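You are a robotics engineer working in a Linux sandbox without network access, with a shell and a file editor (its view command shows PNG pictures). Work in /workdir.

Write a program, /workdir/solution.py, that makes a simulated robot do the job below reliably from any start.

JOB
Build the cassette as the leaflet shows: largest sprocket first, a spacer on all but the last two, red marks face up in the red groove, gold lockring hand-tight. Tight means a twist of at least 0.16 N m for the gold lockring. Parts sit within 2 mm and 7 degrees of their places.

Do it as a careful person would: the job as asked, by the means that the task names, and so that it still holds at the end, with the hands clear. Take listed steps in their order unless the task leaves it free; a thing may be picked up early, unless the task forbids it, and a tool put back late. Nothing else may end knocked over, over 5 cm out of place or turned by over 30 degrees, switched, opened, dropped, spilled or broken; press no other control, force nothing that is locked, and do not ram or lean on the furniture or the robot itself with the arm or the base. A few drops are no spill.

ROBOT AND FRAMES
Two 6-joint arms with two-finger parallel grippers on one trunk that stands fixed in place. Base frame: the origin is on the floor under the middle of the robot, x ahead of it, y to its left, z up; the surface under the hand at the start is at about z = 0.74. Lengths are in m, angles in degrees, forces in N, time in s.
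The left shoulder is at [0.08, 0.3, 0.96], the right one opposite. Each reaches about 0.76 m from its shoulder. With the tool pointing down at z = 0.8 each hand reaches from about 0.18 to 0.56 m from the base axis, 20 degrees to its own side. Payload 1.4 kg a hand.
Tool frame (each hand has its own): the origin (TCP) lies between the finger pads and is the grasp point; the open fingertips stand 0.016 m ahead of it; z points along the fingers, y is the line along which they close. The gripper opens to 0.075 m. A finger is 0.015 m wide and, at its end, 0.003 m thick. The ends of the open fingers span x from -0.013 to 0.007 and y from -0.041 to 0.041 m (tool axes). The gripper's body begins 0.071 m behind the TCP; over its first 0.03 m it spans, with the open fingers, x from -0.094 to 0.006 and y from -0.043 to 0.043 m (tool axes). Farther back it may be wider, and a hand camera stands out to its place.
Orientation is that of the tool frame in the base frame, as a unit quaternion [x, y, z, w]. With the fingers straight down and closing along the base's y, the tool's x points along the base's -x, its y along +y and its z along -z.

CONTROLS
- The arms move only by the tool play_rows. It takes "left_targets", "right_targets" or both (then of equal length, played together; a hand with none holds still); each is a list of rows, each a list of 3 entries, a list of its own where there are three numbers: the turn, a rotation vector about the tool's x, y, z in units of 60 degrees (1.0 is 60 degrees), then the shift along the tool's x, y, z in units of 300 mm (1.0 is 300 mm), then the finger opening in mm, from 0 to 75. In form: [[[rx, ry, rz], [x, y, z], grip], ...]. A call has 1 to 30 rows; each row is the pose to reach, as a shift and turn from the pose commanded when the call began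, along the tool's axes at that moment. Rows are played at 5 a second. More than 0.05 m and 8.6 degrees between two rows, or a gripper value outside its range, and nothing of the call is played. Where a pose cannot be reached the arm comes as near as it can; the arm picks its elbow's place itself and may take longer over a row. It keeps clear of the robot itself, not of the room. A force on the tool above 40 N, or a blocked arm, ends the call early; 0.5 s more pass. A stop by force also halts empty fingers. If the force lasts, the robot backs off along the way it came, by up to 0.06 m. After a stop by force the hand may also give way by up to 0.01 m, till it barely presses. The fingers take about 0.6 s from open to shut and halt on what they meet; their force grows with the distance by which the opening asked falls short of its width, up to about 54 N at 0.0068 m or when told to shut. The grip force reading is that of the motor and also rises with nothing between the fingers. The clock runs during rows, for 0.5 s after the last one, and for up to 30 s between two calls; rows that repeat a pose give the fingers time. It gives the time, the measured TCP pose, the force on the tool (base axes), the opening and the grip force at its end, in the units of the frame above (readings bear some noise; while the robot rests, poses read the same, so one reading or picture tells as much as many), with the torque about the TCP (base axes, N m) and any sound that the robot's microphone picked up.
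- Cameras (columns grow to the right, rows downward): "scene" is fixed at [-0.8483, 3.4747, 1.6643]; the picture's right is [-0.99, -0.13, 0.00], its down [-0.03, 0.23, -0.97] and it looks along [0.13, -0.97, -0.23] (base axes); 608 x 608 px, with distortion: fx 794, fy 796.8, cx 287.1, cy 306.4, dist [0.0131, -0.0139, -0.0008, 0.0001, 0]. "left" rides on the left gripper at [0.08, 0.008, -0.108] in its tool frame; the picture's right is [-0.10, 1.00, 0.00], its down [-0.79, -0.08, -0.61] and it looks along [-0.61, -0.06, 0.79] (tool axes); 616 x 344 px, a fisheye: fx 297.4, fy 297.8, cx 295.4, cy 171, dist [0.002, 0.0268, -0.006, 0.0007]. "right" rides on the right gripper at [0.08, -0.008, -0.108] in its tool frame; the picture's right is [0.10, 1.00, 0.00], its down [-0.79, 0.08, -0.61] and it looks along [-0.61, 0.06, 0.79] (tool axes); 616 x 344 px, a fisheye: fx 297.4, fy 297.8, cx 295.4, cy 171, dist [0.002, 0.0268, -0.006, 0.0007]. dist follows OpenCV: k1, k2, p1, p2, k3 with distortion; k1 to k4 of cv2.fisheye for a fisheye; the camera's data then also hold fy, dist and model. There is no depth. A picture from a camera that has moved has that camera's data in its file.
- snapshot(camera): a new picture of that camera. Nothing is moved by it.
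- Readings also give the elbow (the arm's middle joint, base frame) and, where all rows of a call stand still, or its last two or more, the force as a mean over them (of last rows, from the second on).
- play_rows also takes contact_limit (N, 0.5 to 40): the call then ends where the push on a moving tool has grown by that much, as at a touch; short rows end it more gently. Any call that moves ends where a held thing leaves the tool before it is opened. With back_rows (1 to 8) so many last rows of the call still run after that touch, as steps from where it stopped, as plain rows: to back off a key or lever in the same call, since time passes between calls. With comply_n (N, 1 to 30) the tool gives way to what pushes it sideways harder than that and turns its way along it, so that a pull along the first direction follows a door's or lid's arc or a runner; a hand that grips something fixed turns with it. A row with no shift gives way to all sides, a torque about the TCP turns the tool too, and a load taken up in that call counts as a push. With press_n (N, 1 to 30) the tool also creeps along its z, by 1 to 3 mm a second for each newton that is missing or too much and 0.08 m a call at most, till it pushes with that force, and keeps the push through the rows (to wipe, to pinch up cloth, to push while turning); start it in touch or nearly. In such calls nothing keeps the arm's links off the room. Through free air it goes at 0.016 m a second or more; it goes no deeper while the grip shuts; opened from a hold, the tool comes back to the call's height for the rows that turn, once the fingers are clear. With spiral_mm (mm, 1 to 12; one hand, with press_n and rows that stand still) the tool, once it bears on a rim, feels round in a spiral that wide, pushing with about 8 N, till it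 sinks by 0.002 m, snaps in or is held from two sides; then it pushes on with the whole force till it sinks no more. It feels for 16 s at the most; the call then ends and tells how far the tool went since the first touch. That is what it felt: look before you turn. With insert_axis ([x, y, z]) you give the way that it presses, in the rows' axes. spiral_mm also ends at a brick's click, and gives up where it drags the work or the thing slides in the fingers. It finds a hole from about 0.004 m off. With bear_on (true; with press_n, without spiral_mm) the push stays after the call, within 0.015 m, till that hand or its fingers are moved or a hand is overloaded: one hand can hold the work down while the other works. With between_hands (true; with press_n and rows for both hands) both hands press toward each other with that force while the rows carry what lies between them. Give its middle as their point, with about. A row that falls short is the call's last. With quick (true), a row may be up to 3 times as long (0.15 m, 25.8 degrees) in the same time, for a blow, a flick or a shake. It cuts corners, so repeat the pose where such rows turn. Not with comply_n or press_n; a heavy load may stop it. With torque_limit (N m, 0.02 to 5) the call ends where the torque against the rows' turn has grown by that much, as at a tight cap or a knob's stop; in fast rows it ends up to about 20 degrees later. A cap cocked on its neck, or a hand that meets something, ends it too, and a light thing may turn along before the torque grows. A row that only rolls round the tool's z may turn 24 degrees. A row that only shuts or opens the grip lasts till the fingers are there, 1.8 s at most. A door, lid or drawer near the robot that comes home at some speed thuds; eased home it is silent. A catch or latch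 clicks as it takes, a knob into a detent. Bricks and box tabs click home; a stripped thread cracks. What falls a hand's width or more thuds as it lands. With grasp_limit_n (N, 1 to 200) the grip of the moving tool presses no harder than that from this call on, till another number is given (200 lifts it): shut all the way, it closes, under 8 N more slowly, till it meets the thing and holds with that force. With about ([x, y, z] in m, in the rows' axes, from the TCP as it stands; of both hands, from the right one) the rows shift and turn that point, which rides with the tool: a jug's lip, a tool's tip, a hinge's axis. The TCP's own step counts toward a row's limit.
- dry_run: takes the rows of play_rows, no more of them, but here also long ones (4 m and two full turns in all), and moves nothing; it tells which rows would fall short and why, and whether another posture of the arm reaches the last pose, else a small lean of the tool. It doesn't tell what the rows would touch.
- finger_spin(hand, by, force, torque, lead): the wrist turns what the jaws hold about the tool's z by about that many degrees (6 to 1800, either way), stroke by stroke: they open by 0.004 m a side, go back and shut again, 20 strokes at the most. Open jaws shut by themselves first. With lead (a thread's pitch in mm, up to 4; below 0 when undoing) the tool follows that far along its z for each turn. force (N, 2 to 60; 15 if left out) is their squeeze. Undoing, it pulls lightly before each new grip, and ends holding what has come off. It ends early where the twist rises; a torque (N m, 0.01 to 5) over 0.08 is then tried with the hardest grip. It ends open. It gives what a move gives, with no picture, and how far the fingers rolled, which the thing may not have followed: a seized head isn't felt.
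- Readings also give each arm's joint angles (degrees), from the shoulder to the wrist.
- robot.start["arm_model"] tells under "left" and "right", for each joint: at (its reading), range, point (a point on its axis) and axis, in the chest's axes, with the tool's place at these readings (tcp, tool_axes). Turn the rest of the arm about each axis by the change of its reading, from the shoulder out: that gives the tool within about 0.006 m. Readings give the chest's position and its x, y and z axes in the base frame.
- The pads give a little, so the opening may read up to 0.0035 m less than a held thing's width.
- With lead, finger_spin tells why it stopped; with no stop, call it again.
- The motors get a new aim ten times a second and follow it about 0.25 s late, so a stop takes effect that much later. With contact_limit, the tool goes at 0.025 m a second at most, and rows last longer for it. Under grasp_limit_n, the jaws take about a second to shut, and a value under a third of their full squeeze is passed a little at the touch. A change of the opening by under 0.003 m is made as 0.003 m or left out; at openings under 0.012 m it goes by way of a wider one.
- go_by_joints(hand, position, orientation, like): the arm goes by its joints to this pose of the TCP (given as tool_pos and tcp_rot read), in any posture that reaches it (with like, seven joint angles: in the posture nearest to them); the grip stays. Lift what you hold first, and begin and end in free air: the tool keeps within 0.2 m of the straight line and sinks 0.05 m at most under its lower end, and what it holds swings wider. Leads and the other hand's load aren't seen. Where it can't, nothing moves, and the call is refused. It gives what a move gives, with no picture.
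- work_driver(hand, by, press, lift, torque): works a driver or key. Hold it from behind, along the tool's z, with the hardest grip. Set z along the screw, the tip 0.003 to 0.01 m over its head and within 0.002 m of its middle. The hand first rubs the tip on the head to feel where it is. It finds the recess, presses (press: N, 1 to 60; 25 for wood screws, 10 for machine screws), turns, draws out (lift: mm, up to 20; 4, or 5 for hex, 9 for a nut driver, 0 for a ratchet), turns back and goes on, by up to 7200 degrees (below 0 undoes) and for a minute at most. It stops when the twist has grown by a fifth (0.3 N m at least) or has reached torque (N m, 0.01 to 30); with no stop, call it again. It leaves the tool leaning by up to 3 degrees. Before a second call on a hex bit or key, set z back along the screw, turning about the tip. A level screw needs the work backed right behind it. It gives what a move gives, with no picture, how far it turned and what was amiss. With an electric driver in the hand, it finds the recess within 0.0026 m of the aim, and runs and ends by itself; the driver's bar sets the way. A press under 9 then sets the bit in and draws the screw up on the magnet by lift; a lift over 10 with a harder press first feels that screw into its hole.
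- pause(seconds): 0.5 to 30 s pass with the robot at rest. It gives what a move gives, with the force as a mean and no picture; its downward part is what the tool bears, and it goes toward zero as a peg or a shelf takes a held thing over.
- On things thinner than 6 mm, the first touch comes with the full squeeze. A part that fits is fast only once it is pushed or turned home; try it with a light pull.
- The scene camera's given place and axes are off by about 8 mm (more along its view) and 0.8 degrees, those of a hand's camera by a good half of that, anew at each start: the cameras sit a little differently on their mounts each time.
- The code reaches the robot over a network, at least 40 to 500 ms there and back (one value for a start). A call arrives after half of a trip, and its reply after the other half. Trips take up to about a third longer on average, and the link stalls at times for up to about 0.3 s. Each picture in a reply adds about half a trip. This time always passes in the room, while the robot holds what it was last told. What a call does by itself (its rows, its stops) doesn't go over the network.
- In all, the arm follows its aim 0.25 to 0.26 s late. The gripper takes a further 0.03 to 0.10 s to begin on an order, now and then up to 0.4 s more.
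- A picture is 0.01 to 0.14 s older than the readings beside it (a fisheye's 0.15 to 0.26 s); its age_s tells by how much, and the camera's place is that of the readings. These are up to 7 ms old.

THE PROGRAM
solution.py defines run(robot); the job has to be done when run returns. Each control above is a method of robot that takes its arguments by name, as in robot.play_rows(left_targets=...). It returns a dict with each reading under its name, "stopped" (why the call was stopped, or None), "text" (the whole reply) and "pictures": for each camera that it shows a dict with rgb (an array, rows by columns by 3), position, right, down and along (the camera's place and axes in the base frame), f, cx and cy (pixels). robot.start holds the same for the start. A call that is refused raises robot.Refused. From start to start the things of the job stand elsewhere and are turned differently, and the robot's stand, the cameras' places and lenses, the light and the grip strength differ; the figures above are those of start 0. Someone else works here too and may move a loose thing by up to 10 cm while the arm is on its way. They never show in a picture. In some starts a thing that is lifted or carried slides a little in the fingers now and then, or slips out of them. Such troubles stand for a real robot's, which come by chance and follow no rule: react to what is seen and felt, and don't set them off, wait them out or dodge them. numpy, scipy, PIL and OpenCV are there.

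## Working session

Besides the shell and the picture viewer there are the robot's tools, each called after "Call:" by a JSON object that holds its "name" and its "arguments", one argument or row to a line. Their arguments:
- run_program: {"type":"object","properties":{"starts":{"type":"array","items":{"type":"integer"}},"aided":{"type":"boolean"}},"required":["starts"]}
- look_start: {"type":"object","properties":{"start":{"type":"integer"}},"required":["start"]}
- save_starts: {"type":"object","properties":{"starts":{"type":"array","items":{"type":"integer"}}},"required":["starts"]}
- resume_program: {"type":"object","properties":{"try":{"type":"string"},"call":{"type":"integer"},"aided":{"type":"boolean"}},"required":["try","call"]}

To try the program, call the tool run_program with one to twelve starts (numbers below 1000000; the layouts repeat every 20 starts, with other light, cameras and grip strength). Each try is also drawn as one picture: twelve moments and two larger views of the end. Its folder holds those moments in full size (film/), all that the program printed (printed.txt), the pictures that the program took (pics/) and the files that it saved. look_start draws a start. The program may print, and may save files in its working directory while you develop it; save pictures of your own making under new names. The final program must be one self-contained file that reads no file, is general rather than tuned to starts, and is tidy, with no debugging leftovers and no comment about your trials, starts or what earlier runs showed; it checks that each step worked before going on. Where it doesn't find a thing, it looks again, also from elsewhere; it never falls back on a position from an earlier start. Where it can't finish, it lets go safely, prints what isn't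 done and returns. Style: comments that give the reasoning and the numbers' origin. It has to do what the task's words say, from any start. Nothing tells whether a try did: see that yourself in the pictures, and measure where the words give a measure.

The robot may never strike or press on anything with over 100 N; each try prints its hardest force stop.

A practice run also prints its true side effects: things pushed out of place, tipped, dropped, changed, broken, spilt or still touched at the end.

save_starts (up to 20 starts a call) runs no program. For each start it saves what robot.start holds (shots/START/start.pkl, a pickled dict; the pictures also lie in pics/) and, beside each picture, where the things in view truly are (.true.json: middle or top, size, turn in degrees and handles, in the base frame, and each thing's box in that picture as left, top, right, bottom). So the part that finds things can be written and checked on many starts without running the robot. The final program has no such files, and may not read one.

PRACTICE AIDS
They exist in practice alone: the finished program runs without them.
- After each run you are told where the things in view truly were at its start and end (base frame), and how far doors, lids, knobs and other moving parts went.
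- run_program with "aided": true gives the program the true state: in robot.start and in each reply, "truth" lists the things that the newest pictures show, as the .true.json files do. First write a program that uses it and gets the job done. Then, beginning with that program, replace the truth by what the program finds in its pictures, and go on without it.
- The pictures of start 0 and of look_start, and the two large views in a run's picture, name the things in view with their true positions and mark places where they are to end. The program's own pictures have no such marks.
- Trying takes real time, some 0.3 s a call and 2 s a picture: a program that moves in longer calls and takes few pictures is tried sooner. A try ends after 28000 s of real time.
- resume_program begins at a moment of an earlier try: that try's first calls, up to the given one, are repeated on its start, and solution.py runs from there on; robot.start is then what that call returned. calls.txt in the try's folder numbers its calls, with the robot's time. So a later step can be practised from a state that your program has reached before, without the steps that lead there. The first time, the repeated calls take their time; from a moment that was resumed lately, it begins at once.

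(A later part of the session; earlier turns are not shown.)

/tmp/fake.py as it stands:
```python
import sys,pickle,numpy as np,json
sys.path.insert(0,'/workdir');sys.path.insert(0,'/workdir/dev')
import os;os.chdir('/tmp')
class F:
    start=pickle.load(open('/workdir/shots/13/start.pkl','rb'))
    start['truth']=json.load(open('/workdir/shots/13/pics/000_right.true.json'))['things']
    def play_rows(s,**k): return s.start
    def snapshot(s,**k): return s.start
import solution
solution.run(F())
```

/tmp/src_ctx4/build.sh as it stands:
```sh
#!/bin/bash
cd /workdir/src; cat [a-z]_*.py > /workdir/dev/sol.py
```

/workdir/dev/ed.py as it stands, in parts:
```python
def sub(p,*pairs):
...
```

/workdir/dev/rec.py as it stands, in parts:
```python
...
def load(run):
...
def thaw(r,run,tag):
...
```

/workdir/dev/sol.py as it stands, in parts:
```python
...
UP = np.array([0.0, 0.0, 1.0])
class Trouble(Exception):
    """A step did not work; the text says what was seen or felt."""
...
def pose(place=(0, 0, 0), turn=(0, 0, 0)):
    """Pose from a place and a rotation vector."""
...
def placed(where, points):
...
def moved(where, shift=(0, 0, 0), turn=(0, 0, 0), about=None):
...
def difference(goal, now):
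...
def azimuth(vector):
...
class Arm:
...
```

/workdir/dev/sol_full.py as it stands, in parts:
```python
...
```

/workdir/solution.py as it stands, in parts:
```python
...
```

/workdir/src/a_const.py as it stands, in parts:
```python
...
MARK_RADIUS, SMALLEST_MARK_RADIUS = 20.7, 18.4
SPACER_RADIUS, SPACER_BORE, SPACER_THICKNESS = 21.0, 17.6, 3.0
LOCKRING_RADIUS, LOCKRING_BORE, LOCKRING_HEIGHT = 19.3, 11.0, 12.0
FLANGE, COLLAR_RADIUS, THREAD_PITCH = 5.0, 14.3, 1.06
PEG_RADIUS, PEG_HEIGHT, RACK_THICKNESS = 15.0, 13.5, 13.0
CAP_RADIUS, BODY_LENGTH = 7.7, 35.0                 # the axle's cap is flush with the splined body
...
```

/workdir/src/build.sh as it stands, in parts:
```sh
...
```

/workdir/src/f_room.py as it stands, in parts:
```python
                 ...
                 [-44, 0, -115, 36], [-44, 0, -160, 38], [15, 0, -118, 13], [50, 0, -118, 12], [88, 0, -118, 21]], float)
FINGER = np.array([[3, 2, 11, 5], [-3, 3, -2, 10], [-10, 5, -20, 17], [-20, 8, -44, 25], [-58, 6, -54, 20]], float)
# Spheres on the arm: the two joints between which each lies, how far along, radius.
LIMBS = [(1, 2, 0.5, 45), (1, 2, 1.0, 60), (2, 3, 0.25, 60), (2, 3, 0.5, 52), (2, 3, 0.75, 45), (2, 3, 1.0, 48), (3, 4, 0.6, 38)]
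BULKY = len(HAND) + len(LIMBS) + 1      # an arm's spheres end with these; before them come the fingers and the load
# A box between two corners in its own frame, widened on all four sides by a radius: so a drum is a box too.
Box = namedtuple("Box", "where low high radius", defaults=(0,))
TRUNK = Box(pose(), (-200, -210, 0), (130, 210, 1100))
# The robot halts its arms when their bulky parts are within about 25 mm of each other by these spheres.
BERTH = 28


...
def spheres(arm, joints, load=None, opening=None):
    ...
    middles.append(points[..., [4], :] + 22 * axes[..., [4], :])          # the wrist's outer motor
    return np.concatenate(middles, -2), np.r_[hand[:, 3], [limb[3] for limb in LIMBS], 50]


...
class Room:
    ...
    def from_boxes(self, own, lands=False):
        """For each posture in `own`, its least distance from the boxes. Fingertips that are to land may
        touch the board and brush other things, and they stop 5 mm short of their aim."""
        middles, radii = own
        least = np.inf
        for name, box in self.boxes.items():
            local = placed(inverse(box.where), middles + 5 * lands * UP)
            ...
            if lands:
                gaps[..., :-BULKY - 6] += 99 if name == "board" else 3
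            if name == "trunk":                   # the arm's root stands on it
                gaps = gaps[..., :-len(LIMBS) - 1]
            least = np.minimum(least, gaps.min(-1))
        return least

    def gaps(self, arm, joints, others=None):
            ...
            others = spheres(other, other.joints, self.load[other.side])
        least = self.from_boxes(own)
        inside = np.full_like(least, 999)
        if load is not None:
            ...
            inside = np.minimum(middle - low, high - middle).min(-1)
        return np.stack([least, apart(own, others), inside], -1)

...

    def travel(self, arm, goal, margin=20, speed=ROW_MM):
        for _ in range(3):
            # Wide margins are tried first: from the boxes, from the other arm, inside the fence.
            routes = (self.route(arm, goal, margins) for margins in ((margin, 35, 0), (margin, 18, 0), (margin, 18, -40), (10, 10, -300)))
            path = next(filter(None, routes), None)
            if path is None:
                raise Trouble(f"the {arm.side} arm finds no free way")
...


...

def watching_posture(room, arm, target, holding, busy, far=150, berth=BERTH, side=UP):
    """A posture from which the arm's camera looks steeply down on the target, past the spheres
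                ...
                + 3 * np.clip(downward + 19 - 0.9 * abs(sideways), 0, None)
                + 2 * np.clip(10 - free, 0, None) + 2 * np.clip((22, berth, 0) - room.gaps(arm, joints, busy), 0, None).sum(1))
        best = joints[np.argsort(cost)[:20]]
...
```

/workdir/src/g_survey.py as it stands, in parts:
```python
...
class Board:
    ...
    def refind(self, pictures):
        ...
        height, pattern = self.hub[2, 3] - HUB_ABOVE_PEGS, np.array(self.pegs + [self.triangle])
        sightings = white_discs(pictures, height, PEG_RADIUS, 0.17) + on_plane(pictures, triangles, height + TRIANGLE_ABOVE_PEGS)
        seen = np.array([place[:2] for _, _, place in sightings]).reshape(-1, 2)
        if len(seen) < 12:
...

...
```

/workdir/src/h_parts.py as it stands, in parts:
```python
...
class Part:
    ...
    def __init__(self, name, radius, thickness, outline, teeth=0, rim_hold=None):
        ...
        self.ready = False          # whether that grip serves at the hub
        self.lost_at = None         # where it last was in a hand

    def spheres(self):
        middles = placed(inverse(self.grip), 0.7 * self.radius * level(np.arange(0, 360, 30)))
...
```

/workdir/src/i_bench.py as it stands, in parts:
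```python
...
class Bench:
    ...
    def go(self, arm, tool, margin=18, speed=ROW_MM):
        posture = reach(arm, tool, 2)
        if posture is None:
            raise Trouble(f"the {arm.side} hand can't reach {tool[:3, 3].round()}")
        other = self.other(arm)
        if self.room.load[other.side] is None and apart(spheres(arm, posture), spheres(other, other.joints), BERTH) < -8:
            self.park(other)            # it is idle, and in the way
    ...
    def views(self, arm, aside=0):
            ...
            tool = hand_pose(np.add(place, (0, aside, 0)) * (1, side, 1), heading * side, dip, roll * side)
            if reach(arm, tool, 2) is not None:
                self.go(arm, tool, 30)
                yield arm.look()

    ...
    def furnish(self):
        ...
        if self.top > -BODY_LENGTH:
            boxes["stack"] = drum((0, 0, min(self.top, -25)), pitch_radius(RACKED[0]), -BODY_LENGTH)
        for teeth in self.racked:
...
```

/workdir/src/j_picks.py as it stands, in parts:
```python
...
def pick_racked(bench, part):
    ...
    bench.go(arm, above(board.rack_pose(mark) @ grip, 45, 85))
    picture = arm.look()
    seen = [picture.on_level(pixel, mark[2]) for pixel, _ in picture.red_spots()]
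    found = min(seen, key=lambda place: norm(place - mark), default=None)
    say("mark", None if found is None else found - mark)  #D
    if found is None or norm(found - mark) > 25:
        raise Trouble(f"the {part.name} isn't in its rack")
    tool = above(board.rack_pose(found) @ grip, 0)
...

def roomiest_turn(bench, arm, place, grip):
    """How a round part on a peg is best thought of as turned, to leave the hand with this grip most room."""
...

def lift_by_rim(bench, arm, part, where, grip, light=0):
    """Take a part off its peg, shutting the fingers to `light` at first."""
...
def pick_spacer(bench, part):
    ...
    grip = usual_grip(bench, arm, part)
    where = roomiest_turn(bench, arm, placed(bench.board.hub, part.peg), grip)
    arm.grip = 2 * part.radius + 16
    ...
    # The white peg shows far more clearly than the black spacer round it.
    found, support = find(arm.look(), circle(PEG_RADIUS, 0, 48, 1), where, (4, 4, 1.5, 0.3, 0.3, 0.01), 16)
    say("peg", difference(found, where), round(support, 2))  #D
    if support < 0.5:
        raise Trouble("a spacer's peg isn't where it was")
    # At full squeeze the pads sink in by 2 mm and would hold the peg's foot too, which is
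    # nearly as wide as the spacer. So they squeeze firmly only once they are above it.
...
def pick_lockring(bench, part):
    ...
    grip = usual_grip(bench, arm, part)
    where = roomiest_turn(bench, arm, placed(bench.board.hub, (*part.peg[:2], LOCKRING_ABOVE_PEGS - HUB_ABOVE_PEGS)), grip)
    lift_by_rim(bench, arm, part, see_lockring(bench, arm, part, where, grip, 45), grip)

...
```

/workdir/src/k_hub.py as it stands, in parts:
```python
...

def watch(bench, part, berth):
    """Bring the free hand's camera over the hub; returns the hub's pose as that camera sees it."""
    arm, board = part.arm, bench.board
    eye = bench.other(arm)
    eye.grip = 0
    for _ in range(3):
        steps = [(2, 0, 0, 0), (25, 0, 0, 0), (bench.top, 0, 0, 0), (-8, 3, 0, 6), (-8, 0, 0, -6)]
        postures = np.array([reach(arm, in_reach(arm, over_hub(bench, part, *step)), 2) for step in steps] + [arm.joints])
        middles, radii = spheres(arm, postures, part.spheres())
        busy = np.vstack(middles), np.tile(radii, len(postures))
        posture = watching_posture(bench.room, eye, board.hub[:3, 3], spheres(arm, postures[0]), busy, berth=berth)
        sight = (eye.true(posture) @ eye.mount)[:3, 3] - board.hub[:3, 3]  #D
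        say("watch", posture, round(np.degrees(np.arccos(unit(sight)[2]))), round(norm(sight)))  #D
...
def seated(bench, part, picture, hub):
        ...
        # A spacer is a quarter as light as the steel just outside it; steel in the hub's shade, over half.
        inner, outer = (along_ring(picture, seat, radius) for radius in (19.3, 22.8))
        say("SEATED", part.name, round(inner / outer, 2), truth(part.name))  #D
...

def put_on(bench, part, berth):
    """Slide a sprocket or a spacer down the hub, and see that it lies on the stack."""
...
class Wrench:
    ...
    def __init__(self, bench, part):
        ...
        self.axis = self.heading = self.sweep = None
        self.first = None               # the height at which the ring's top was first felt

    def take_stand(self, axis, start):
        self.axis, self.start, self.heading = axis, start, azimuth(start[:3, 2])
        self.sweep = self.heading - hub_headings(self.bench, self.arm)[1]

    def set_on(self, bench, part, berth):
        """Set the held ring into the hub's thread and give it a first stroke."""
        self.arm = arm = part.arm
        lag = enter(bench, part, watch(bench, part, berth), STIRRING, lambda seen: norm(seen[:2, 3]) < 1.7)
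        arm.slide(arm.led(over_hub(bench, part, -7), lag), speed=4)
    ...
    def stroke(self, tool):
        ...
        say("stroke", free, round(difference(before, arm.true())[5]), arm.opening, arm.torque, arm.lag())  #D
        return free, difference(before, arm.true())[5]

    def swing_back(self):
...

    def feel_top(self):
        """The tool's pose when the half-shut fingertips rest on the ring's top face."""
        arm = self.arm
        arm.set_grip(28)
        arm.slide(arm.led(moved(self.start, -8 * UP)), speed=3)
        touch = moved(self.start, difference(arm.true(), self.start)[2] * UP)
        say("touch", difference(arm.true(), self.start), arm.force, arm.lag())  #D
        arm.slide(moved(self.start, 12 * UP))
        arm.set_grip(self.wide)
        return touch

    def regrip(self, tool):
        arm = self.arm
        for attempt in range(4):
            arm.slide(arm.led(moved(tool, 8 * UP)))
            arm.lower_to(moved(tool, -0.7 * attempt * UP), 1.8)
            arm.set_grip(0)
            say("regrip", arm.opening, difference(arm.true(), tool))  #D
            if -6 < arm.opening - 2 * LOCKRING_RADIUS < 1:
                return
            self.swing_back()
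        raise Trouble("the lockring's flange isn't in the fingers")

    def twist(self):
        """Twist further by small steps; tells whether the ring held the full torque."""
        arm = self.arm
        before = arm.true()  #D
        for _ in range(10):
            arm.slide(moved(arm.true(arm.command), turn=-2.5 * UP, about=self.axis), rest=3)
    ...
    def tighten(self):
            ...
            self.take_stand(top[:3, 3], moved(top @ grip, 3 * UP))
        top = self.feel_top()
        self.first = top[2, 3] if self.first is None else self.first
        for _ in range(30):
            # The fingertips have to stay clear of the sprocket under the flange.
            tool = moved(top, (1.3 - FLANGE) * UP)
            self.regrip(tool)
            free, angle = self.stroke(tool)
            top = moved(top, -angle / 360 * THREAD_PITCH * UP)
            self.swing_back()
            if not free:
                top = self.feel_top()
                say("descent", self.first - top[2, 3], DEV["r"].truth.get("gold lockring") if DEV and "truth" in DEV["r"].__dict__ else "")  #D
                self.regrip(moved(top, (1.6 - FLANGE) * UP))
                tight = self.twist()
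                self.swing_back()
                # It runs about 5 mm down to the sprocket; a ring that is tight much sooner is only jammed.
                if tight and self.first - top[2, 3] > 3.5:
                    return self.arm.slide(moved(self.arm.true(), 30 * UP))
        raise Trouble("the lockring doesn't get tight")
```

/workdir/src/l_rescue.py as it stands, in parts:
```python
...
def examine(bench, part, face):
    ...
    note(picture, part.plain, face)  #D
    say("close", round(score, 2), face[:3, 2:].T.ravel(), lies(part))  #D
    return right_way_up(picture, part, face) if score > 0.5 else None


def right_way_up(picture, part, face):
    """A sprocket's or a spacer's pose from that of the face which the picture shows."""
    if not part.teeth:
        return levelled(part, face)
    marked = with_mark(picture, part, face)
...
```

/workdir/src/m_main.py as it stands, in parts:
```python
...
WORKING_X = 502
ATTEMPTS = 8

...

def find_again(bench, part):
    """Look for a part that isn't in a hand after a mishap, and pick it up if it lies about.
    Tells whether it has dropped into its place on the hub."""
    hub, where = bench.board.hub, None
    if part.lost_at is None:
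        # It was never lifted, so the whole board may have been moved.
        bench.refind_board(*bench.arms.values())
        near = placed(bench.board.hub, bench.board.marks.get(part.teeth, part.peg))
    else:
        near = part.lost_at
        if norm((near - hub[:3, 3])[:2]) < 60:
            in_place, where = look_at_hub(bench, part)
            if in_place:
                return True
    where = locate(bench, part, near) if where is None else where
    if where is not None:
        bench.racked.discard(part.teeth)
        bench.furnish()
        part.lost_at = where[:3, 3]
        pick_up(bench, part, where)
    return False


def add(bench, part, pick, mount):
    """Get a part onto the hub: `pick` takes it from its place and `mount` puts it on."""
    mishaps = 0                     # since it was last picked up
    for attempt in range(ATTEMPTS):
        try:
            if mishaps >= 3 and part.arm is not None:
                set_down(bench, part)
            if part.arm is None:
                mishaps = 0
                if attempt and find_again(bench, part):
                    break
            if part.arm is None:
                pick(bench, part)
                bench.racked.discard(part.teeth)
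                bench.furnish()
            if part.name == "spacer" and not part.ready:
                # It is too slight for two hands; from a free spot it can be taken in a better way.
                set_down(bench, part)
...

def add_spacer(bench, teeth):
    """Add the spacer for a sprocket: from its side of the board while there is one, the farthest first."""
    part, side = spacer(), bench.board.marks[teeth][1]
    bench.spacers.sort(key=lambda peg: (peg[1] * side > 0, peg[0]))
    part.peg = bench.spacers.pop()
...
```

View /workdir/view/a.png

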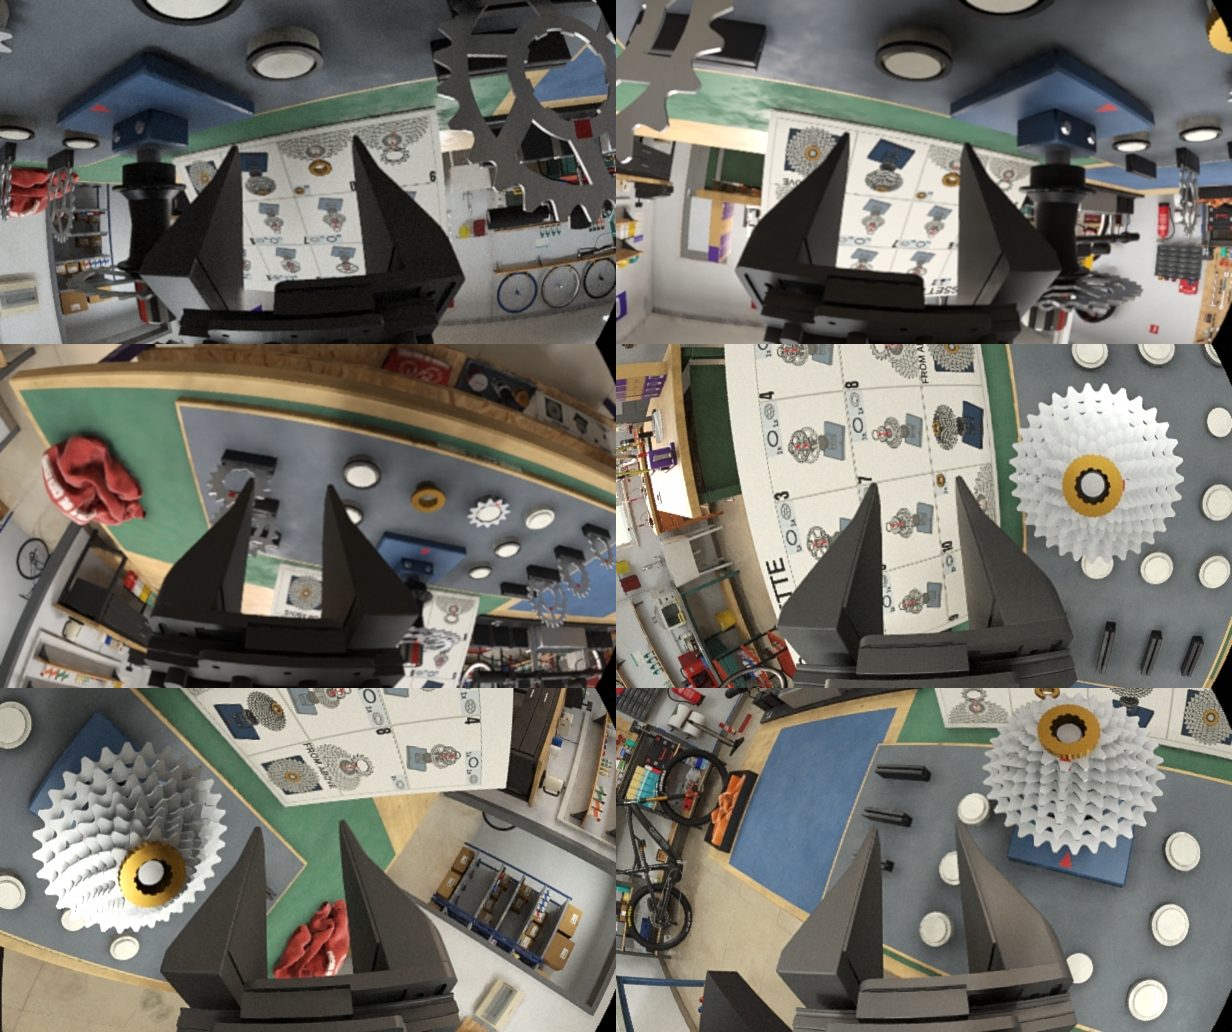

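```bash
cd /workdir; cp -r src dev/old12; cat dev/ed.py; PYTHONPATH=/workdir/dev python - <<'E'
from ed import *
sub('f_room.py',
("""FINGER = np.array([[3, 2, 11, 5], [-3, 3, -2, 10], [-10, 5, -20, 17], [-20, 8, -44, 25], [-58, 6, -54, 20]], float)""",
"""FINGER = np.array([[3, 2, 11, 5], [-3, 3, -2, 10], [-10, 5, -20, 17], [-20, 8, -44, 25], [-58, 6, -54, 20], [-77, 11, -56, 17]], float)"""),
("""BULKY = len(HAND) + len(LIMBS) + 1      # an arm's spheres end with these; before them come the fingers and the load
""","""# An arm's spheres are listed as: load, fingertips, the fingers' roots, and the bulky ones of hand and limbs.
BULKY = len(HAND) + len(LIMBS) + 1
BLUNT = BULKY + 2 * (len(FINGER) - 2)
"""),
("""# The robot halts its arms when their bulky parts are within about 25 mm of each other by these spheres.
BERTH = 28
""","""# The robot halts its arms when their bulky parts are within about 27 mm of each other by these spheres.
BERTH, MARGIN = 30, 20
"""),
("[limb[3] for limb in LIMBS], 50]","[limb[3] for limb in LIMBS], 56]"),
('''"""For each posture in `own`, its least distance from the boxes. Fingertips that are to land may''','''"""For each posture in `own`, its distance from each box. Fingertips that are to land may'''),
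("""        least = np.inf
        for name""","""        distances = []
        for name"""),
(":-BULKY - 6]",":-BLUNT]"),
("""            least = np.minimum(least, gaps.min(-1))
        return least
""","""            distances.append(gaps.min(-1))
        return np.stack(distances, -1)
"""),
("least = self.from_boxes(own)\n","least = self.from_boxes(own).min(-1)\n"),
("np.stack([least, apart(own, others), inside], -1)","np.stack([least, apart(own, others, BERTH - MARGIN), inside], -1)"),
("""    def travel(self, arm, goal, margin=20, speed=ROW_MM):""","""    def travel(self, arm, goal, margin=MARGIN, speed=ROW_MM):"""),
("""            routes = (self.route(arm, goal, margins) for margins in ((margin, 35, 0), (margin, 18, 0), (margin, 18, -40), (10, 10, -300)))
            path = next(filter(None, routes), None)
""","""            choices = (margin, 30, 0), (margin, MARGIN, 0), (margin, MARGIN, -40), (10, 8, -300)
            path = next(filter(None, (self.route(arm, goal, margins) for margins in choices)), None)
"""),
("far=150, berth=BERTH, side=UP","far=150, margin=MARGIN, side=UP"),
("np.clip((22, berth, 0)","np.clip((22, margin, 0)"),
)
sub('a_const.py',("PEG_RADIUS, PEG_HEIGHT, RACK_THICKNESS = 15.0, 13.5, 13.0","PEG_RADIUS, PEG_HEIGHT, FOOT_RADIUS, RACK_THICKNESS = 15.0, 13.5, 20.5, 13.0"))
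sub('g_survey.py',
("""        sightings = white_discs(pictures, height, PEG_RADIUS, 0.17) + on_plane(pictures, triangles, height + TRIANGLE_ABOVE_PEGS)
""","""        # An empty peg is white out to the rim of its foot.
        sightings = (white_discs(pictures, height, PEG_RADIUS, 0.17) + white_discs(pictures, height - 5, FOOT_RADIUS, 0.12)
                     + on_plane(pictures, triangles, height + TRIANGLE_ABOVE_PEGS))
"""))
sub('h_parts.py',("""        self.lost_at = None         # where it last was in a hand
""","""        self.lost_at = None         # where it last was in a hand
        self.mishaps = 0
"""))
sub('i_bench.py',
("""            if reach(arm, tool, 2) is not None:
                self.go(arm, tool, 30)
""","""            posture = reach(arm, tool, 2)
            # An idle arm makes way, but one that holds a part stays where it is.
            if posture is not None and (self.carried is None or self.room.gaps(arm, posture)[1] > MARGIN):
                self.go(arm, tool, 30)
"""),
("pitch_radius(RACKED[0]), -BODY_LENGTH)","pitch_radius(RACKED[0]) + TOOTH_TIP, -BODY_LENGTH)"))
between('j_picks.py','def roomiest_turn','def lift_by_rim','''def roomiest_turn(bench, arm, part, place, grip):
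    """How a round part on a peg is best thought of as turned, to leave the hand with this grip most room."""
    def crowding(heading):
        postures = [reach(arm, moved(rim_grip(heading, DIP, *part.rim_hold), place + rise * UP), 6) for rise in (0, 22, 48)]
        if any(posture is None for posture in postures):
            return np.inf
        # The board and the peg are as near at any heading, so each box counts, the nearer the more.
        gaps = bench.room.from_boxes(spheres(arm, np.array(postures), opening=2 * part.radius + RELEASE)).min(0)
        # After a mishap, chance brings up another heading.
        chance = 0.05 * part.mishaps * bench.room.random.normal()
        return np.exp(-gaps / 10).sum() + abs(heading + 20 * arm.outward) / 400 + chance

    heading = min(range(-60, 61, 10), key=crowding)
    say("heading", heading, arm.side, part.peg)  #D
    return pose(place, (heading - azimuth(grip[:3, 2])) * UP)


''')
sub('j_picks.py',
("where = roomiest_turn(bench, arm, placed(bench.board.hub, part.peg), grip)","where = roomiest_turn(bench, arm, part, placed(bench.board.hub, part.peg), grip)"),
("""    found, support = find(arm.look(), circle(PEG_RADIUS, 0, 48, 1), where, (4, 4, 1.5, 0.3, 0.3, 0.01), 16)
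    say("peg", difference(found, where), round(support, 2))  #D
    if support < 0.5:
        raise Trouble("a spacer's peg isn't where it was")
""","""    picture = arm.look()
    found, support = find(picture, circle(PEG_RADIUS, 0, 48, 1), where, (4, 4, 1.5, 0.3, 0.3, 0.01), 16)
    say("peg", difference(found, where), round(support, 2), round(along_ring(picture, found, SPACER_MIDDLE) / along_ring(picture, found, 10), 2))  #D
    if support < 0.5 or along_ring(picture, found, SPACER_MIDDLE) > 0.6 * along_ring(picture, found, 10):
        raise Trouble("the spacer isn't on its peg")
"""),
("""    where = roomiest_turn(bench, arm, placed(bench.board.hub, (*part.peg[:2], LOCKRING_ABOVE_PEGS - HUB_ABOVE_PEGS)), grip)
""","""    top = placed(bench.board.hub, (*part.peg[:2], LOCKRING_ABOVE_PEGS - HUB_ABOVE_PEGS))
    where = roomiest_turn(bench, arm, part, top, grip)
"""))
sub('a_const.py',("SPACER_RADIUS, SPACER_BORE, SPACER_THICKNESS = 21.0, 17.6, 3.0","SPACER_RADIUS, SPACER_MIDDLE, SPACER_BORE, SPACER_THICKNESS = 21.0, 19.3, 17.6, 3.0"))
sub('k_hub.py',
("for radius in (19.3, 22.8))","for radius in (SPACER_MIDDLE, SPACER_RADIUS + 1.8))"),
("""def watch(bench, part, berth):""","""def watch(bench, part):"""),
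("""    eye.grip = 0
    for _ in range(3):
""","""    eye.grip = 0
    if norm(above_hub(bench, part)[:2]) < part.radius + 60:
        # The part would hide the hub.
        bench.go(arm, in_reach(arm, moved(over_hub(bench, part, 25), (-30, 140 * arm.outward, 0))), 12, 25)
    # In case the robot has halted the hands as too near each other, the watching one stands farther off after a mishap.
    margin = MARGIN + 8 * min(part.mishaps, 3)
    for _ in range(3):
"""),
("busy, berth=berth)","busy, margin=margin)"),
("""def put_on(bench, part, berth):""","""def put_on(bench, part):"""),
("watch(bench, part, berth)\n    lag","watch(bench, part)\n    lag"),
("def set_on(self, bench, part, berth):","def set_on(self, bench, part):"),
("watch(bench, part, berth), STIRRING","watch(bench, part), STIRRING"),
("""        self.first = None               # the height at which the ring's top was first felt
""","""        self.top = None                 # the tool's pose with the fingertips on the ring's top face
        self.turned = 0
"""),
("""Tells whether the ring ran freely, and how far the hand turned.\"\"\"""","""Tells whether the ring ran freely.\"\"\""""),
("""        return free, difference(before, arm.true())[5]
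""","""        angle = difference(before, arm.true())[5]
        self.turned += angle
        self.top = moved(self.top, -angle / 360 * THREAD_PITCH * UP)
        return free
"""),
("""        self.axis, self.start, self.heading = axis, start, azimuth(start[:3, 2])
""","""        self.axis, self.start, self.heading = axis, start, azimuth(start[:3, 2])
        self.top = moved(start, (self.part.rim_hold[0] + self.part.rim_hold[1] - self.turned / 360 * THREAD_PITCH) * UP)
"""))
between('k_hub.py','    def feel_top','    def twist','''    def feel_top(self):
        """Let the half-shut fingertips come to rest on the ring's top face."""
        arm = self.arm
        arm.set_grip(28)
        arm.slide(arm.led(moved(self.top, -9 * UP)), speed=3)
        say("touch", difference(arm.true(), self.top), round(self.turned), arm.force, arm.lag())  #D
        self.top = moved(self.top, difference(arm.true(), self.top)[2] * UP)
        arm.slide(moved(self.start, 12 * UP))
        arm.set_grip(self.wide)

    def regrip(self):
        """Take the flange, with the fingertips just clear of the sprocket under it. Returns the tool's pose."""
        arm = self.arm
        for _ in range(5):
            tool = moved(self.top, (1.3 - FLANGE) * UP)
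            arm.slide(arm.led(moved(tool, 8 * UP)))
            arm.lower_to(tool, 1.8)
            arm.set_grip(0)
            say("regrip", arm.opening, difference(arm.true(), tool))  #D
            excess = arm.opening - 2 * LOCKRING_RADIUS
            if -6 < excess < 1:
                return tool
            # Too wide, the fingers have met the sprocket; too narrow, they have passed over the flange.
            self.top = moved(self.top, (1.0 if excess > 0 else -0.7) * UP)
            self.swing_back()
        raise Trouble("the lockring's flange isn't in the fingers")

''')
s=open('/workdir/src/k_hub.py').read()
s=s[:s.index('        top = self.feel_top()\n        self.first')]+'''        self.feel_top()
        for _ in range(30):
            free = self.stroke(self.regrip())
            self.swing_back()
            if not free:
                self.feel_top()
                self.regrip()
                tight = self.twist()
                self.swing_back()
                say("tight", tight, round(self.turned))  #D
                if tight:
                    self.arm.slide(moved(self.arm.true(), 30 * UP))
                    # It runs about five turns down to the sprocket.
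                    if self.turned < 3 * 360:
                        raise Trouble("the lockring jams before it is down")
                    return
        raise Trouble("the lockring doesn't get tight")
'''
open('/workdir/src/k_hub.py','w').write(s)
sub('l_rescue.py',
("""    say("close", round(score, 2), face[:3, 2:].T.ravel(), lies(part))  #D
    return right_way_up(picture, part, face) if score > 0.5 else None
""","""    say("close", round(score, 2), face[:3, 2:].T.ravel(), lies(part))  #D
    if not part.teeth:
        # Neither the white foot of an empty peg nor a spacer on its own peg is the lost one.
        on_peg = any(norm((placed(bench.board.hub, peg) - face[:3, 3])[:2]) < 25 for peg in bench.spacers + [part.peg])
        if on_peg or along_ring(picture, face, SPACER_MIDDLE) > 1.1 * along_ring(picture, face, SPACER_RADIUS + 5):
            return None
    return right_way_up(picture, part, face) if score > 0.5 else None
"""))
between('m_main.py','def find_again','def add_spacer','''def find_again(bench, part):
    """Look for a part that isn't in a hand after a mishap, and pick it up if it lies about.
    Tells whether it has dropped into its place on the hub."""
    near, where = part.lost_at, None
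    if near is None:
        # It was never lifted, so the whole board may have been moved. Its own place is tried twice to each search.
        bench.refind_board(*bench.arms.values())
        if part.mishaps % 2:
            return False
        near = placed(bench.board.hub, bench.board.marks.get(part.teeth, part.peg))
    elif norm((near - bench.board.hub[:3, 3])[:2]) < 60:
        in_place, where = look_at_hub(bench, part)
        if in_place:
            return True
    where = locate(bench, part, near) if where is None else where
    if where is not None:
        bench.racked.discard(part.teeth)
        bench.furnish()
        part.lost_at = where[:3, 3]
        pick_up(bench, part, where)
    return False


def add(bench, part, pick, mount):
    """Get a part onto the hub: `pick` takes it from its place and `mount` puts it on."""
    picked = 0                      # the count of mishaps when it was last picked up
    for _ in range(ATTEMPTS):
        try:
            if part.arm is not None and part.mishaps >= picked + 4:
                set_down(bench, part)   # this grip doesn't lead anywhere
            if part.arm is None:
                picked = part.mishaps
                if (part.mishaps or part.lost_at is not None) and find_again(bench, part):
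                    break
            if part.arm is None:
                pick(bench, part)
                bench.racked.discard(part.teeth)
                bench.furnish()
            if part.name == "spacer" and not part.ready:
                # It is too slight for two hands; from a free spot it can be taken in a better way.
                set_down(bench, part)
                continue
            for _ in range(4):
                if not part.ready:
                    hand_over(bench, part)
            if not part.ready:
                raise Trouble(f"no grip on the {part.name} serves at the hub")
            mount(bench, part)
            break
        except Trouble as trouble:
            say("TROUBLE", trouble, lies(part))  #D
            print(f"Trying again: {trouble}.")
            part.mishaps += 1
            withdraw(bench)
            state(bench, part)  #D
    else:
        raise Trouble(f"the {part.name} couldn't be put on")
    bench.top += part.thickness
    bench.furnish()


''')
sub('m_main.py',("ATTEMPTS = 8","ATTEMPTS = 12"))
E
src/build.sh; cat dev/fake2.py
```

```text
def sub(p,*pairs):
    p='/workdir/src/'+p;s=open(p).read()
    for a,b in pairs:
        assert s.count(a)==1,(p,a[:60],s.count(a));s=s.replace(a,b)
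    open(p,'w').write(s)
def between(p,a,b,new):
    p='/workdir/src/'+p;s=open(p).read();i=s.index(a);j=s.index(b,i) if b else len(s)
    open(p,'w').write(s[:i]+new+s[j:])
"""Fake robot with stubbed vision for offline checks of solution.py: fake2.py LAYOUT"""
import sys,os;sys.path[:0]=['/workdir','/workdir/dev']
from fake import *;import sol,solution
from dbg import LAY,RACK
if hasattr(solution,'Bench') and solution.Bench is not sol.Bench:sol=solution
L=sys.argv[1] if len(sys.argv)>1 else 'C';H=np.r_[LAY[L],0.];B=[]
def init(s,A,P):
    s.hub=pose(H+(0,0,919));s.marks={t:np.array([x,y,z+20.7-919]) for t,(x,y,z) in RACK.items()};s.lockring=np.array([-145,-42,768-919.]);s.triangle=np.array([-40,0,-151.])
    s.pegs=[np.array([x,y,-153.5]) for x,y in[(x,y) for x in(-155,-80,-5) for y in(122,-122)]+[(-145,42)]];B.append(s)
sol.Board.__init__=init;sol.Board.refind=lambda s,p:True;sol.Board.see_hub=lambda s,p:s.hub
sol.matched=lambda p,o,g,s:(1-abs(g[2,3]-767)/100,g);sol.find_mount=lambda *a:1;sol.find=lambda p,o,g,*a,**k:(g,1.);sol.fit=lambda v,g,*a,**k:(g,1.)
M12=[18.4];S=[0];TOP=[0]
sg=sol.Arm.try_slide
def sg2(a,*g,**k):
    if len(g)==12:M12[0]=-18.4
    if sys._getframe(2).f_code.co_name=='set_on' and k.get('speed')==5:return True
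    r=sg(a,*g,**k)
    if 'torque_limit' in k:S[0]+=1;return S[0]<5
    return r
sol.Arm.try_slide=sg2
se=sol.seated;sol.seated=lambda *a:(se(*a),True)[1]
ft=sol.Wrench.feel_top;sol.Wrench.feel_top=lambda s:moved(ft(s),-S[0]*UP)
sol.Picture.red_spots=lambda p:[(p.project(placed(B[0].hub,m)),np.zeros(3)) for m in list(B[0].marks.values())+[B[0].pegs[-1]+(M12[0],0,1.5)]]
F=Fake(13);rep=F.rep;W=dict(left=1.4,right=1.4)
def rep2():
    r=rep()
    for h in F.g:
        g=F.g[h];T=F.cmd[h]
        if g>1:W[h]=None
        elif W[h] is None:W[h]=(1.4 if T[2,3]>790 else 13) if abs(T[1,3]-H[1])>160 else 36
        r[h+'_opening']=((g+3 if 30<g<40 else g) if g>1 else W[h])/1000;r[h+'_finger_force']=30*(r[h+'_opening']*1000>g+.5)
        r[h+'_ft_torque']=[0,0,.5*(S[0]>4)]
    return r
F.rep=rep2
os.chdir('/tmp');solution.run(F)
```

```bash
cd /workdir; sed -i 's/return S\[0\]<5/return S[0]<16/; s/\.5\*(S\[0\]>4)/.5*(S[0]>15)/; /^ft=sol.Wrench.feel_top/d' dev/fake2.py; sed -i 's/^M12=/sol.along_ring=lambda p,w,r,image=None:200. if r<12 or r>20 else 20.\nM12=/' dev/fake2.py; cp dev/sol_full.py solution.py; for L in A D; do (timeout 280 python dev/fake2.py $L; grep -E "heading|watch|TROUBLE|tight" /tmp/log.txt | sed 's/  */ /g' | cut -c1-110 | awk '{print}' | tr '\n' ';'); echo; done
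```

```text
The cassette is built and its lockring is tight.
calls 590 real 30 cpu 30
[107] watch [ 21.36 49.02 49.75 40.5 63.2 101.91] 0 195;[122] heading -20 left [ -5. 122. -153.5];[130] watch [ 16.74 53.97 53.71 50.67 55.18 113.33] 21 155;[149] watch [17.03 45.98 50.15 47.82 69.52 96.2 ] 2 192;[164] heading 20 right [ -5. -122. -153.5];[172] watch [ 14.65 53.6 46.08 50.24 57.83 102.19] 12 178;[192] watch [21.42 46.57 47.66 46.94 74.42 99.34] 0 197;[208] heading -10 left [ -80. 122. -153.5];[216] watch [ 17. 58.61 42.68 54.76 54.1 114.06] 21 171;[235] watch [17.17 44.88 54.12 46.11 72.69 94.88] 2 174;[250] heading 20 right [ -80. -122. -153.5];[258] watch [ 14.11 50.57 56.22 45.8 56.09 108.89] 15 167;[278] watch [ 20.79 46.12 56.4 41.67 73.75 102.03] 3 164;[293] heading -20 left [-155. 122. -153.5];[301] watch [ 17.61 63.12 41.69 44.55 44.08 111.56] 21 161;[320] watch [17.31 51.35 47. 47.58 63.85 86.8 ] 1 161;[335] heading 20 right [-155. -122. -153.5];[343] watch [ 13.94 51.27 47.96 53.58 61.59 102.36] 12 179;[362] watch [ 21.53 49.1 49.15 48.02 71.43 100.36] 1 172;[386] watch [ 17.27 56.42 51.62 39.59 55.46 113.64] 22 156;[399] heading 40 right [-145. -42. -151.];[409] watch [ 13.09 44.17 54.6 80.95 53.81 105.24] 12 208;[559] tight True 1760;
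The cassette is built and its lockring is tight.
calls 527 real 28 cpu 28
[78] watch [15.63 43.77 59.14 43.03 67.91 95.99] 3 172;[93] heading -20 left [ -5. 122. -153.5];[101] watch [ 12.39 53.33 52.44 60.96 56.16 108.61] 21 154;[120] watch [ 22.89 45.87 50. 48.15 75.06 107.61] 2 197;[134] heading 20 right [ -5. -122. -153.5];[142] watch [ 20.09 53.65 47.12 42.85 61.23 111.69] 12 182;[161] watch [15.61 45.7 53.72 45.38 63.02 95.51] 2 191;[176] heading -10 left [ -80. 122. -153.5];[184] watch [ 13.4 52.1 54.78 52.33 55.95 112.32] 20 161;[203] watch [ 23.25 45.91 49.88 48.51 77.69 102.72] 1 186;[218] heading 20 right [ -80. -122. -153.5];[226] watch [ 20.26 59.95 39.12 43.68 49.92 107.99] 11 183;[245] watch [16.71 45.02 54.14 47.96 67.33 91.53] 2 179;[260] heading -20 left [-155. 122. -153.5];[268] watch [ 12.78 53.4 55.17 50.8 50.41 111.83] 22 162;[287] watch [22.66 53.69 42.01 47.99 71.92 93.96] 1 159;[301] heading 20 right [-155. -122. -153.5];[309] watch [ 19.91 59.06 40.11 45.23 52.97 108.32] 12 180;[328] watch [15.63 48.74 54.92 41.24 61.92 88.79] 2 156;[352] watch [ 13.93 54.39 49.81 50.02 59.36 109.85] 21 162;[365] heading 40 right [-145. -42. -151.];[374] watch [ 16.53 50.27 56.93 37.07 53.46 103.53] 19 177;[524] tight True 2081;
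```

```bash
cd /workdir; cat > /tmp/h.py <<'E'
import sys;sys.path[:0]=['/workdir','/workdir/dev']
from fake import *;import sol,rec
from sol import *
np.set_printoptions(suppress=True,linewidth=220,precision=0)
class R: pass
for run,tag,peg in (('031_start80','t143',0),('031_start84',None,0)):
    D=rec.load(run);tags=[n['tag'] for n in D['notes'] if n['kind']=='state'];print(tags[:6])
    tag=tag or [t for t in tags if t[0]=='t'][0]
    b,p=rec.thaw(R(),run,tag);b.furnish();arm=b.nearer(p.peg);place=placed(b.board.hub,p.peg);print(p.peg,b.racked,b.top)
    for h in range(-60,61,10):
        P=[reach(arm, moved(rim_grip(h, DIP, *p.rim_hold), place + rise * UP), 6) for rise in (0, 22, 48)]
        if any(x is None for x in P):print(h,None);continue
        g=b.room.from_boxes(spheres(arm,np.array(P),opening=58)).min(0)
        print(h,round(np.exp(-g/10).sum(),2),[(k,round(x)) for k,x in zip(b.room.boxes,g) if x<30])
E
timeout 100 python /tmp/h.py
```

```text
['done0', 'done1', 't146', 'done2', 'done3', 't209']Traceback (most recent call last):
  File "/tmp/h.py", line 9, in <module>
    b,p=rec.thaw(R(),run,tag);b.furnish();arm=b.nearer(p.peg);place=placed(b.board.hub,p.peg);print(p.peg,b.racked,b.top)
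        ~~~~~~~~^^^^^^^^^^^^^
  File "/workdir/dev/rec.py", line 60, in thaw
    D=load(run);n=[n for n in D['notes'] if n['kind']=='state' and n['tag']==tag][-1]
                  ~~~~~~~~~~~~~~~~~~~~~~~~~~~~~~~~~~~~~~~~~~~~~~~~~~~~~~~~~~~~~~~^^^^
IndexError: list index out of range
```

```bash
cd /workdir; sed -i "s/'t143'/'t146'/" /tmp/h.py; timeout 100 python /tmp/h.py
```

```text
['done0', 'done1', 't146', 'done2', 'done3', 't209']
[  -5.  123. -154.] {14, 16, 18, 21, 24, 28} -33.2
-60 4.22 [('board', 8), (('peg', 3), 4), (('peg', 5), 18), ('stack', 19), (18, -1), (24, -1), (('rack', 24), 21), (('rack', 18), 8)]
-50 11.18 [('board', 8), (('peg', 3), 4), (('peg', 5), 19), ('stack', 13), (18, -21), (24, 5), (('rack', 18), 2)]
-40 5.8 [('board', 8), ('plate', 29), (('peg', 3), 4), (('peg', 5), 22), ('stack', 7), (14, 19), (18, -9), (24, 6), (('rack', 18), 4), (('rack', 14), 23)]
-30 4.06 [('board', 8), ('plate', 25), (('peg', 3), 5), (('peg', 5), 25), ('stack', 3), (14, 4), (18, 6), (24, 9), (('rack', 18), 16), (('rack', 14), 13)]
-20 3.24 [('board', 9), ('plate', 22), (('peg', 3), 5), (('peg', 4), 24), (('peg', 5), 30), ('stack', 0), (14, 12), (18, 25), (24, 9), (('rack', 14), 22)]
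-10 3.35 [('board', 8), ('plate', 19), (('peg', 3), 5), (('peg', 4), 9), ('stack', -1), (24, 8)]
0 3.29 [('board', 8), ('plate', 18), (('peg', 3), 4), (('peg', 4), 7), ('stack', -1), (24, 10)]
10 3.38 [('board', 8), ('plate', 17), (('peg', 3), 4), (('peg', 4), 7), (('peg', 6), 21), ('stack', -1), (24, 14)]
20 3.83 [('board', 8), ('plate', 17), ('hub', 26), ('body', 21), (('peg', 3), 4), (('peg', 4), 19), (('peg', 6), 7), ('stack', -4), (24, 19)]
30 4.71 [('board', 8), ('plate', 18), ('hub', 21), ('body', 1), (('peg', 3), 4), (('peg', 5), 26), (('peg', 6), 7), ('stack', -5), (24, 26)]
40 12.57 [('board', 8), ('plate', 18), ('hub', 6), ('body', -19), (('peg', 3), 4), (('peg', 5), 22), (('peg', 6), 7), ('stack', -11)]
50 57.81 [('board', 8), ('plate', 20), ('hub', -6), ('body', -39), (('peg', 3), 4), (('peg', 5), 19), (('peg', 6), 17), (('peg', 7), 30), ('stack', -17)]
60 193.14 [('board', 7), ('plate', 19), ('hub', -17), ('body', -52), (('peg', 3), 4), (('peg', 5), 17), ('stack', -21)]
['done0', 'done1', 't153', 'done2', 'done3', 't241']
[  -5.  123. -154.] {14, 16, 18, 21, 24, 28} -33.2
-60 4.38 [('board', 8), (('peg', 3), 4), (('peg', 4), 18), ('stack', 19), (18, -3), (24, 1), (('rack', 24), 22), (('rack', 18), 7)]
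-50 11.19 [('board', 8), (('peg', 3), 4), (('peg', 4), 19), ('stack', 12), (18, -21), (24, 5), (('rack', 18), 2)]
-40 5.38 [('board', 9), ('plate', 29), (('peg', 3), 4), (('peg', 4), 22), ('stack', 7), (14, 16), (18, -8), (24, 6), (('rack', 18), 5), (('rack', 14), 21)]
-30 4.1 [('board', 9), ('plate', 25), (('peg', 3), 5), (('peg', 4), 26), ('stack', 3), (14, 2), (18, 8), (24, 10), (('rack', 18), 18), (('rack', 14), 12)]
-20 3.22 [('board', 9), ('plate', 21), (('peg', 3), 5), (('peg', 5), 23), ('stack', 0), (14, 14), (18, 27), (24, 8), (('rack', 14), 24)]
-10 3.38 [('board', 9), ('plate', 19), (('peg', 3), 5), (('peg', 5), 8), ('stack', -1), (24, 7)]
0 3.29 [('board', 9), ('plate', 17), (('peg', 3), 4), (('peg', 5), 7), ('stack', -1), (24, 10)]
10 3.44 [('board', 8), ('plate', 17), ('hub', 30), (('peg', 3), 4), (('peg', 5), 7), (('peg', 6), 20), ('stack', -2), (24, 14)]
20 3.9 [('board', 8), ('plate', 17), ('hub', 26), ('body', 20), (('peg', 3), 4), (('peg', 5), 20), (('peg', 6), 7), ('stack', -5), (24, 20)]
30 4.9 [('board', 8), ('plate', 18), ('hub', 20), ('body', 0), (('peg', 3), 4), (('peg', 4), 26), (('peg', 6), 7), ('stack', -6), (24, 26)]
40 13.69 [('board', 8), ('plate', 18), ('hub', 5), ('body', -21), (('peg', 3), 4), (('peg', 4), 22), (('peg', 6), 7), ('stack', -12)]
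50 63.46 [('board', 8), ('plate', 20), ('hub', -6), ('body', -40), (('peg', 3), 3), (('peg', 4), 19), (('peg', 6), 18), (('peg', 7), 29), ('stack', -17)]
60 205.11 [('board', 8), ('plate', 18), ('hub', -17), ('body', -52), (('peg', 3), 4), (('peg', 4), 17), ('stack', -22)]
```

```bash
cd /workdir; cat > /tmp/h.py <<'E'
import sys;sys.path[:0]=['/workdir','/workdir/dev']
from fake import *;import sol,rec
from sol import *
np.set_printoptions(suppress=True,linewidth=220,precision=0)
class R: pass
for run,tag in (('031_start80','t146'),):
    b,p=rec.thaw(R(),run,tag);print(b.board.hub[:3,3])
    for x,y,racked,top in ((-5,122,{14},-12),(-5,-122,{14},-7),(-80,122,{21,18,16,14},-22),(-80,-122,{18,16,14},-17),(-155,122,{28,24,21,18,16,14},-33),(-155,-122,{24,21,18,16,14},-28)):
      b.racked=racked;b.top=top;b.furnish();peg=np.array([x,y,-153.5]);arm=b.nearer(peg);place=placed(b.board.hub,peg);print(peg);out=[]
      for h in range(-80,81,10):
        P=[reach(arm, moved(rim_grip(h, DIP, *p.rim_hold), place + rise * UP), 6) for rise in (0, 22, 48)]
        if any(x is None for x in P):continue
        g=b.room.from_boxes(spheres(arm,np.array(P),opening=52)).min(0)
        out.append((round(np.exp(-g/10).sum(),2),h,[(k,round(x)) for k,x in zip(b.room.boxes,g) if x<20 and k!='board']))
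      for o in sorted(out)[:5 if x==-5 else 2]:print('  ',*o)
E
timeout 100 python /tmp/h.py; cat runs/031*/log.txt | grep -A1 -E "peg \[" -A3 | grep -E "gripped" | sed 's/\[ */[/g' | awk '{print $6}' | sort -n | awk '{a[NR]=$1} END {print NR,a[1],a[int(NR*.1)],a[int(NR*.5)],a[int(NR*.9)],a[NR]}'
```

```text
[506.  29. 916.]
[  -5.  122. -154.]
   2.19 -60 [(('peg', 3), 1), (('peg', 5), 19), ('stack', 18), (('rack', 18), 9)]
   2.3 -70 [(('peg', 3), 1), (('peg', 5), 19), (('rack', 24), 5)]
   2.38 -80 [(('peg', 3), 1), (('peg', 5), 18), (('rack', 24), 3)]
   2.56 -50 [(('peg', 3), 2), ('stack', 12), (('rack', 18), 3)]
   2.78 -40 [(('peg', 3), 2), ('stack', 7), (14, 19), (('rack', 18), 4)]
[  -5. -122. -154.]
   1.9 80 [(('peg', 0), 1), (('peg', 2), 18), (('rack', 21), 14)]
   2.16 50 [(('peg', 0), 1), ('stack', 11), (('rack', 21), 18), (('rack', 16), 17)]
   2.35 60 [(('peg', 0), 1), (('peg', 2), 19), ('stack', 17), (('rack', 21), 5)]
   2.38 70 [(('peg', 0), 1), (('peg', 2), 19), (('rack', 21), 3)]
   2.53 30 [(('peg', 0), 2), ('stack', 3), (('rack', 16), 12)]
[ -80.  122. -154.]
   1.6 -20 [(('peg', 5), 1)]
   1.61 -10 [(('peg', 5), 1)]
[ -80. -122. -154.]
   1.42 20 [(('peg', 2), 2)]
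   1.43 30 [(('peg', 2), 2)]
[-155.  122. -154.]
   1.42 -30 [(('peg', 4), 2)]
   1.43 -40 [(('peg', 4), 2)]
[-155. -122. -154.]
   1.38 20 [(('peg', 1), 2)]
   1.38 30 [(('peg', 1), 2)]
42 -1.71 -0.85 0.01 0.67 1.89
```

```bash
cd /workdir; PYTHONPATH=/workdir/dev python - <<'E'
from ed import *
sub('m_main.py',
('''"""Add the spacer for a sprocket: from its side of the board while there is one, the farthest first."""''',
'''"""Add the spacer for a sprocket, from its side of the board while there is one. The farthest come last:
    they lie beside the stack, and a hand has room for them only when it can come over the emptied racks."""'''),
("(peg[1] * side > 0, peg[0]))","(peg[1] * side > 0, -peg[0]))"))
sub('j_picks.py',
("range(-60, 61, 10), key=crowding","range(-80, 81, 5), key=crowding"),
("""    where = roomiest_turn(bench, arm, part, placed(bench.board.hub, part.peg), grip)
    arm.grip = 2 * part.radius + 16
""","""    arm.grip = 2 * part.radius + 13
    where = roomiest_turn(bench, arm, part, placed(bench.board.hub, part.peg), grip)
"""),
("spheres(arm, np.array(postures), opening=2 * part.radius + RELEASE)","spheres(arm, np.array(postures), opening=2 * part.radius + 14)"))
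E
src/build.sh;  for L in B D; do (timeout 280 python dev/fake2.py $L; grep -E "heading|TROUBLE|tight|route" /tmp/log.txt | sed 's/  */ /g' | cut -c1-110 | awk '{print}' | tr '\n' ';'); echo; done; grep -l "isn't seen in the fingers" runs/031*/log.txt
```

```text
The cassette is built and its lockring is tight.
calls 535 real 32 cpu 32
[28] route 2 195 193 [ 44.84 258.11 999. ];[31] route 2 81 76 [ 36.08 158.51 999. ];[51] route 2 194 193 [ 39.86 247.5 999. ];[54] route 2 86 76 [ 36.08 184.03 999. ];[80] route 4 345 266 [ 18.37 9.7 -185.29];[93] heading -20 left [-155. 122. -153.5];[104] route 2 93 80 [ 15.78 316.28 5. ];[123] route 4 337 255 [12.86 25.39 9.99];[136] heading 20 right [-155. -122. -153.5];[147] route 3 88 83 [ 20.7 260.42 5.01];[166] route 3 265 243 [12.88 31.2 10.01];[179] heading -10 left [ -80. 122. -153.5];[190] route 3 83 64 [ 15.33 316.28 6.72];[209] route 4 315 239 [15.51 30.02 1.27];[222] heading 20 right [ -80. -122. -153.5];[222] route 2 96 95 [ 16.74 109.74 999. ];[233] route 2 82 68 [ 13.1 278.22 32. ];[252] route 3 301 234 [15.63 26.96 2.28];[265] heading -65 left [ -5. 122. -153.5];[265] route 3 167 117 [ 16.67 45.79 999. ];[275] route 2 112 68 [14.43 16.63 30.75];[292] route 2 125 120 [ 34.96 104.96 999. ];[294] route 4 283 236 [16.07 27.99 8. ];[307] heading 80 right [ -5. -122. -153.5];[307] route 3 152 123 [ 25.62 40.7 999. ];[318] route 3 99 82 [ 18.57 278.22 16.44];[335] route 2 126 120 [ 20.18 125.11 999. ];[337] route 3 260 232 [16.75 27.6 0.02];[351] route 2 98 92 [ 16.39 209.72 999. ];[361] route 2 75 68 [12.66 20.11 15.01];[372] heading 20 right [-145. -42. -151.];[373] route 3 170 165 [ 13.53 223.51 999. ];[383] route 3 172 153 [18. 12.07 14.99];[532] tight True 1840;
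The cassette is built and its lockring is tight.
calls 536 real 31 cpu 31
[28] route 2 195 193 [ 44.84 258.11 999. ];[31] route 2 81 76 [ 36.08 158.51 999. ];[51] route 2 194 193 [ 39.86 247.5 999. ];[54] route 2 86 76 [ 36.08 184.03 999. ];[80] route 6 389 262 [13.13 20.98 2.49];[93] heading -20 left [-155. 122. -153.5];[103] route 2 90 84 [17.31 12.16 5.02];[113] route 2 71 68 [ 17.02 85.62 999. ];[122] route 4 396 257 [16.07 30.15 0.99];[135] heading 20 right [-155. -122. -153.5];[146] route 3 106 80 [ 18.23 325.78 5. ];[165] route 4 291 244 [ 15.83 22.86 -39.59];[178] heading -10 left [ -80. 122. -153.5];[189] route 2 76 67 [ 13.99 265.38 30.76];[208] route 2 253 238 [15.47 23.58 10. ];[221] heading 20 right [ -80. -122. -153.5];[221] route 2 105 96 [ 18.77 116.11 999. ];[232] route 3 78 64 [ 11.87 317.12 4.3 ];[251] route 4 271 237 [15.37 28.58 11.01];[264] heading -65 left [ -5. 122. -153.5];[264] route 3 136 110 [ 16.94 51.21 999. ];[274] route 2 72 69 [14.22 20.07 23.48];[293] route 3 300 231 [12.97 30.67 8. ];[306] heading 80 right [ -5. -122. -153.5];[306] route 2 213 133 [ 15.93 77.26 999. ];[317] route 3 128 86 [ 15.19 322.4 1.02];[335] route 2 122 119 [ 32.11 98.35 999. ];[337] route 4 268 237 [12.35 26.73 0.02];[351] route 2 95 92 [ 23.34 171.71 999. ];[361] route 2 86 70 [20.9 17.51 6.43];[372] heading 20 right [-145. -42. -151.];[373] route 3 197 168 [ 12.8 352.24 999. ];[384] route 3 183 170 [20.31 14.19 7.96];[533] tight True 2081;
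runs/031_start82/log.txt
```

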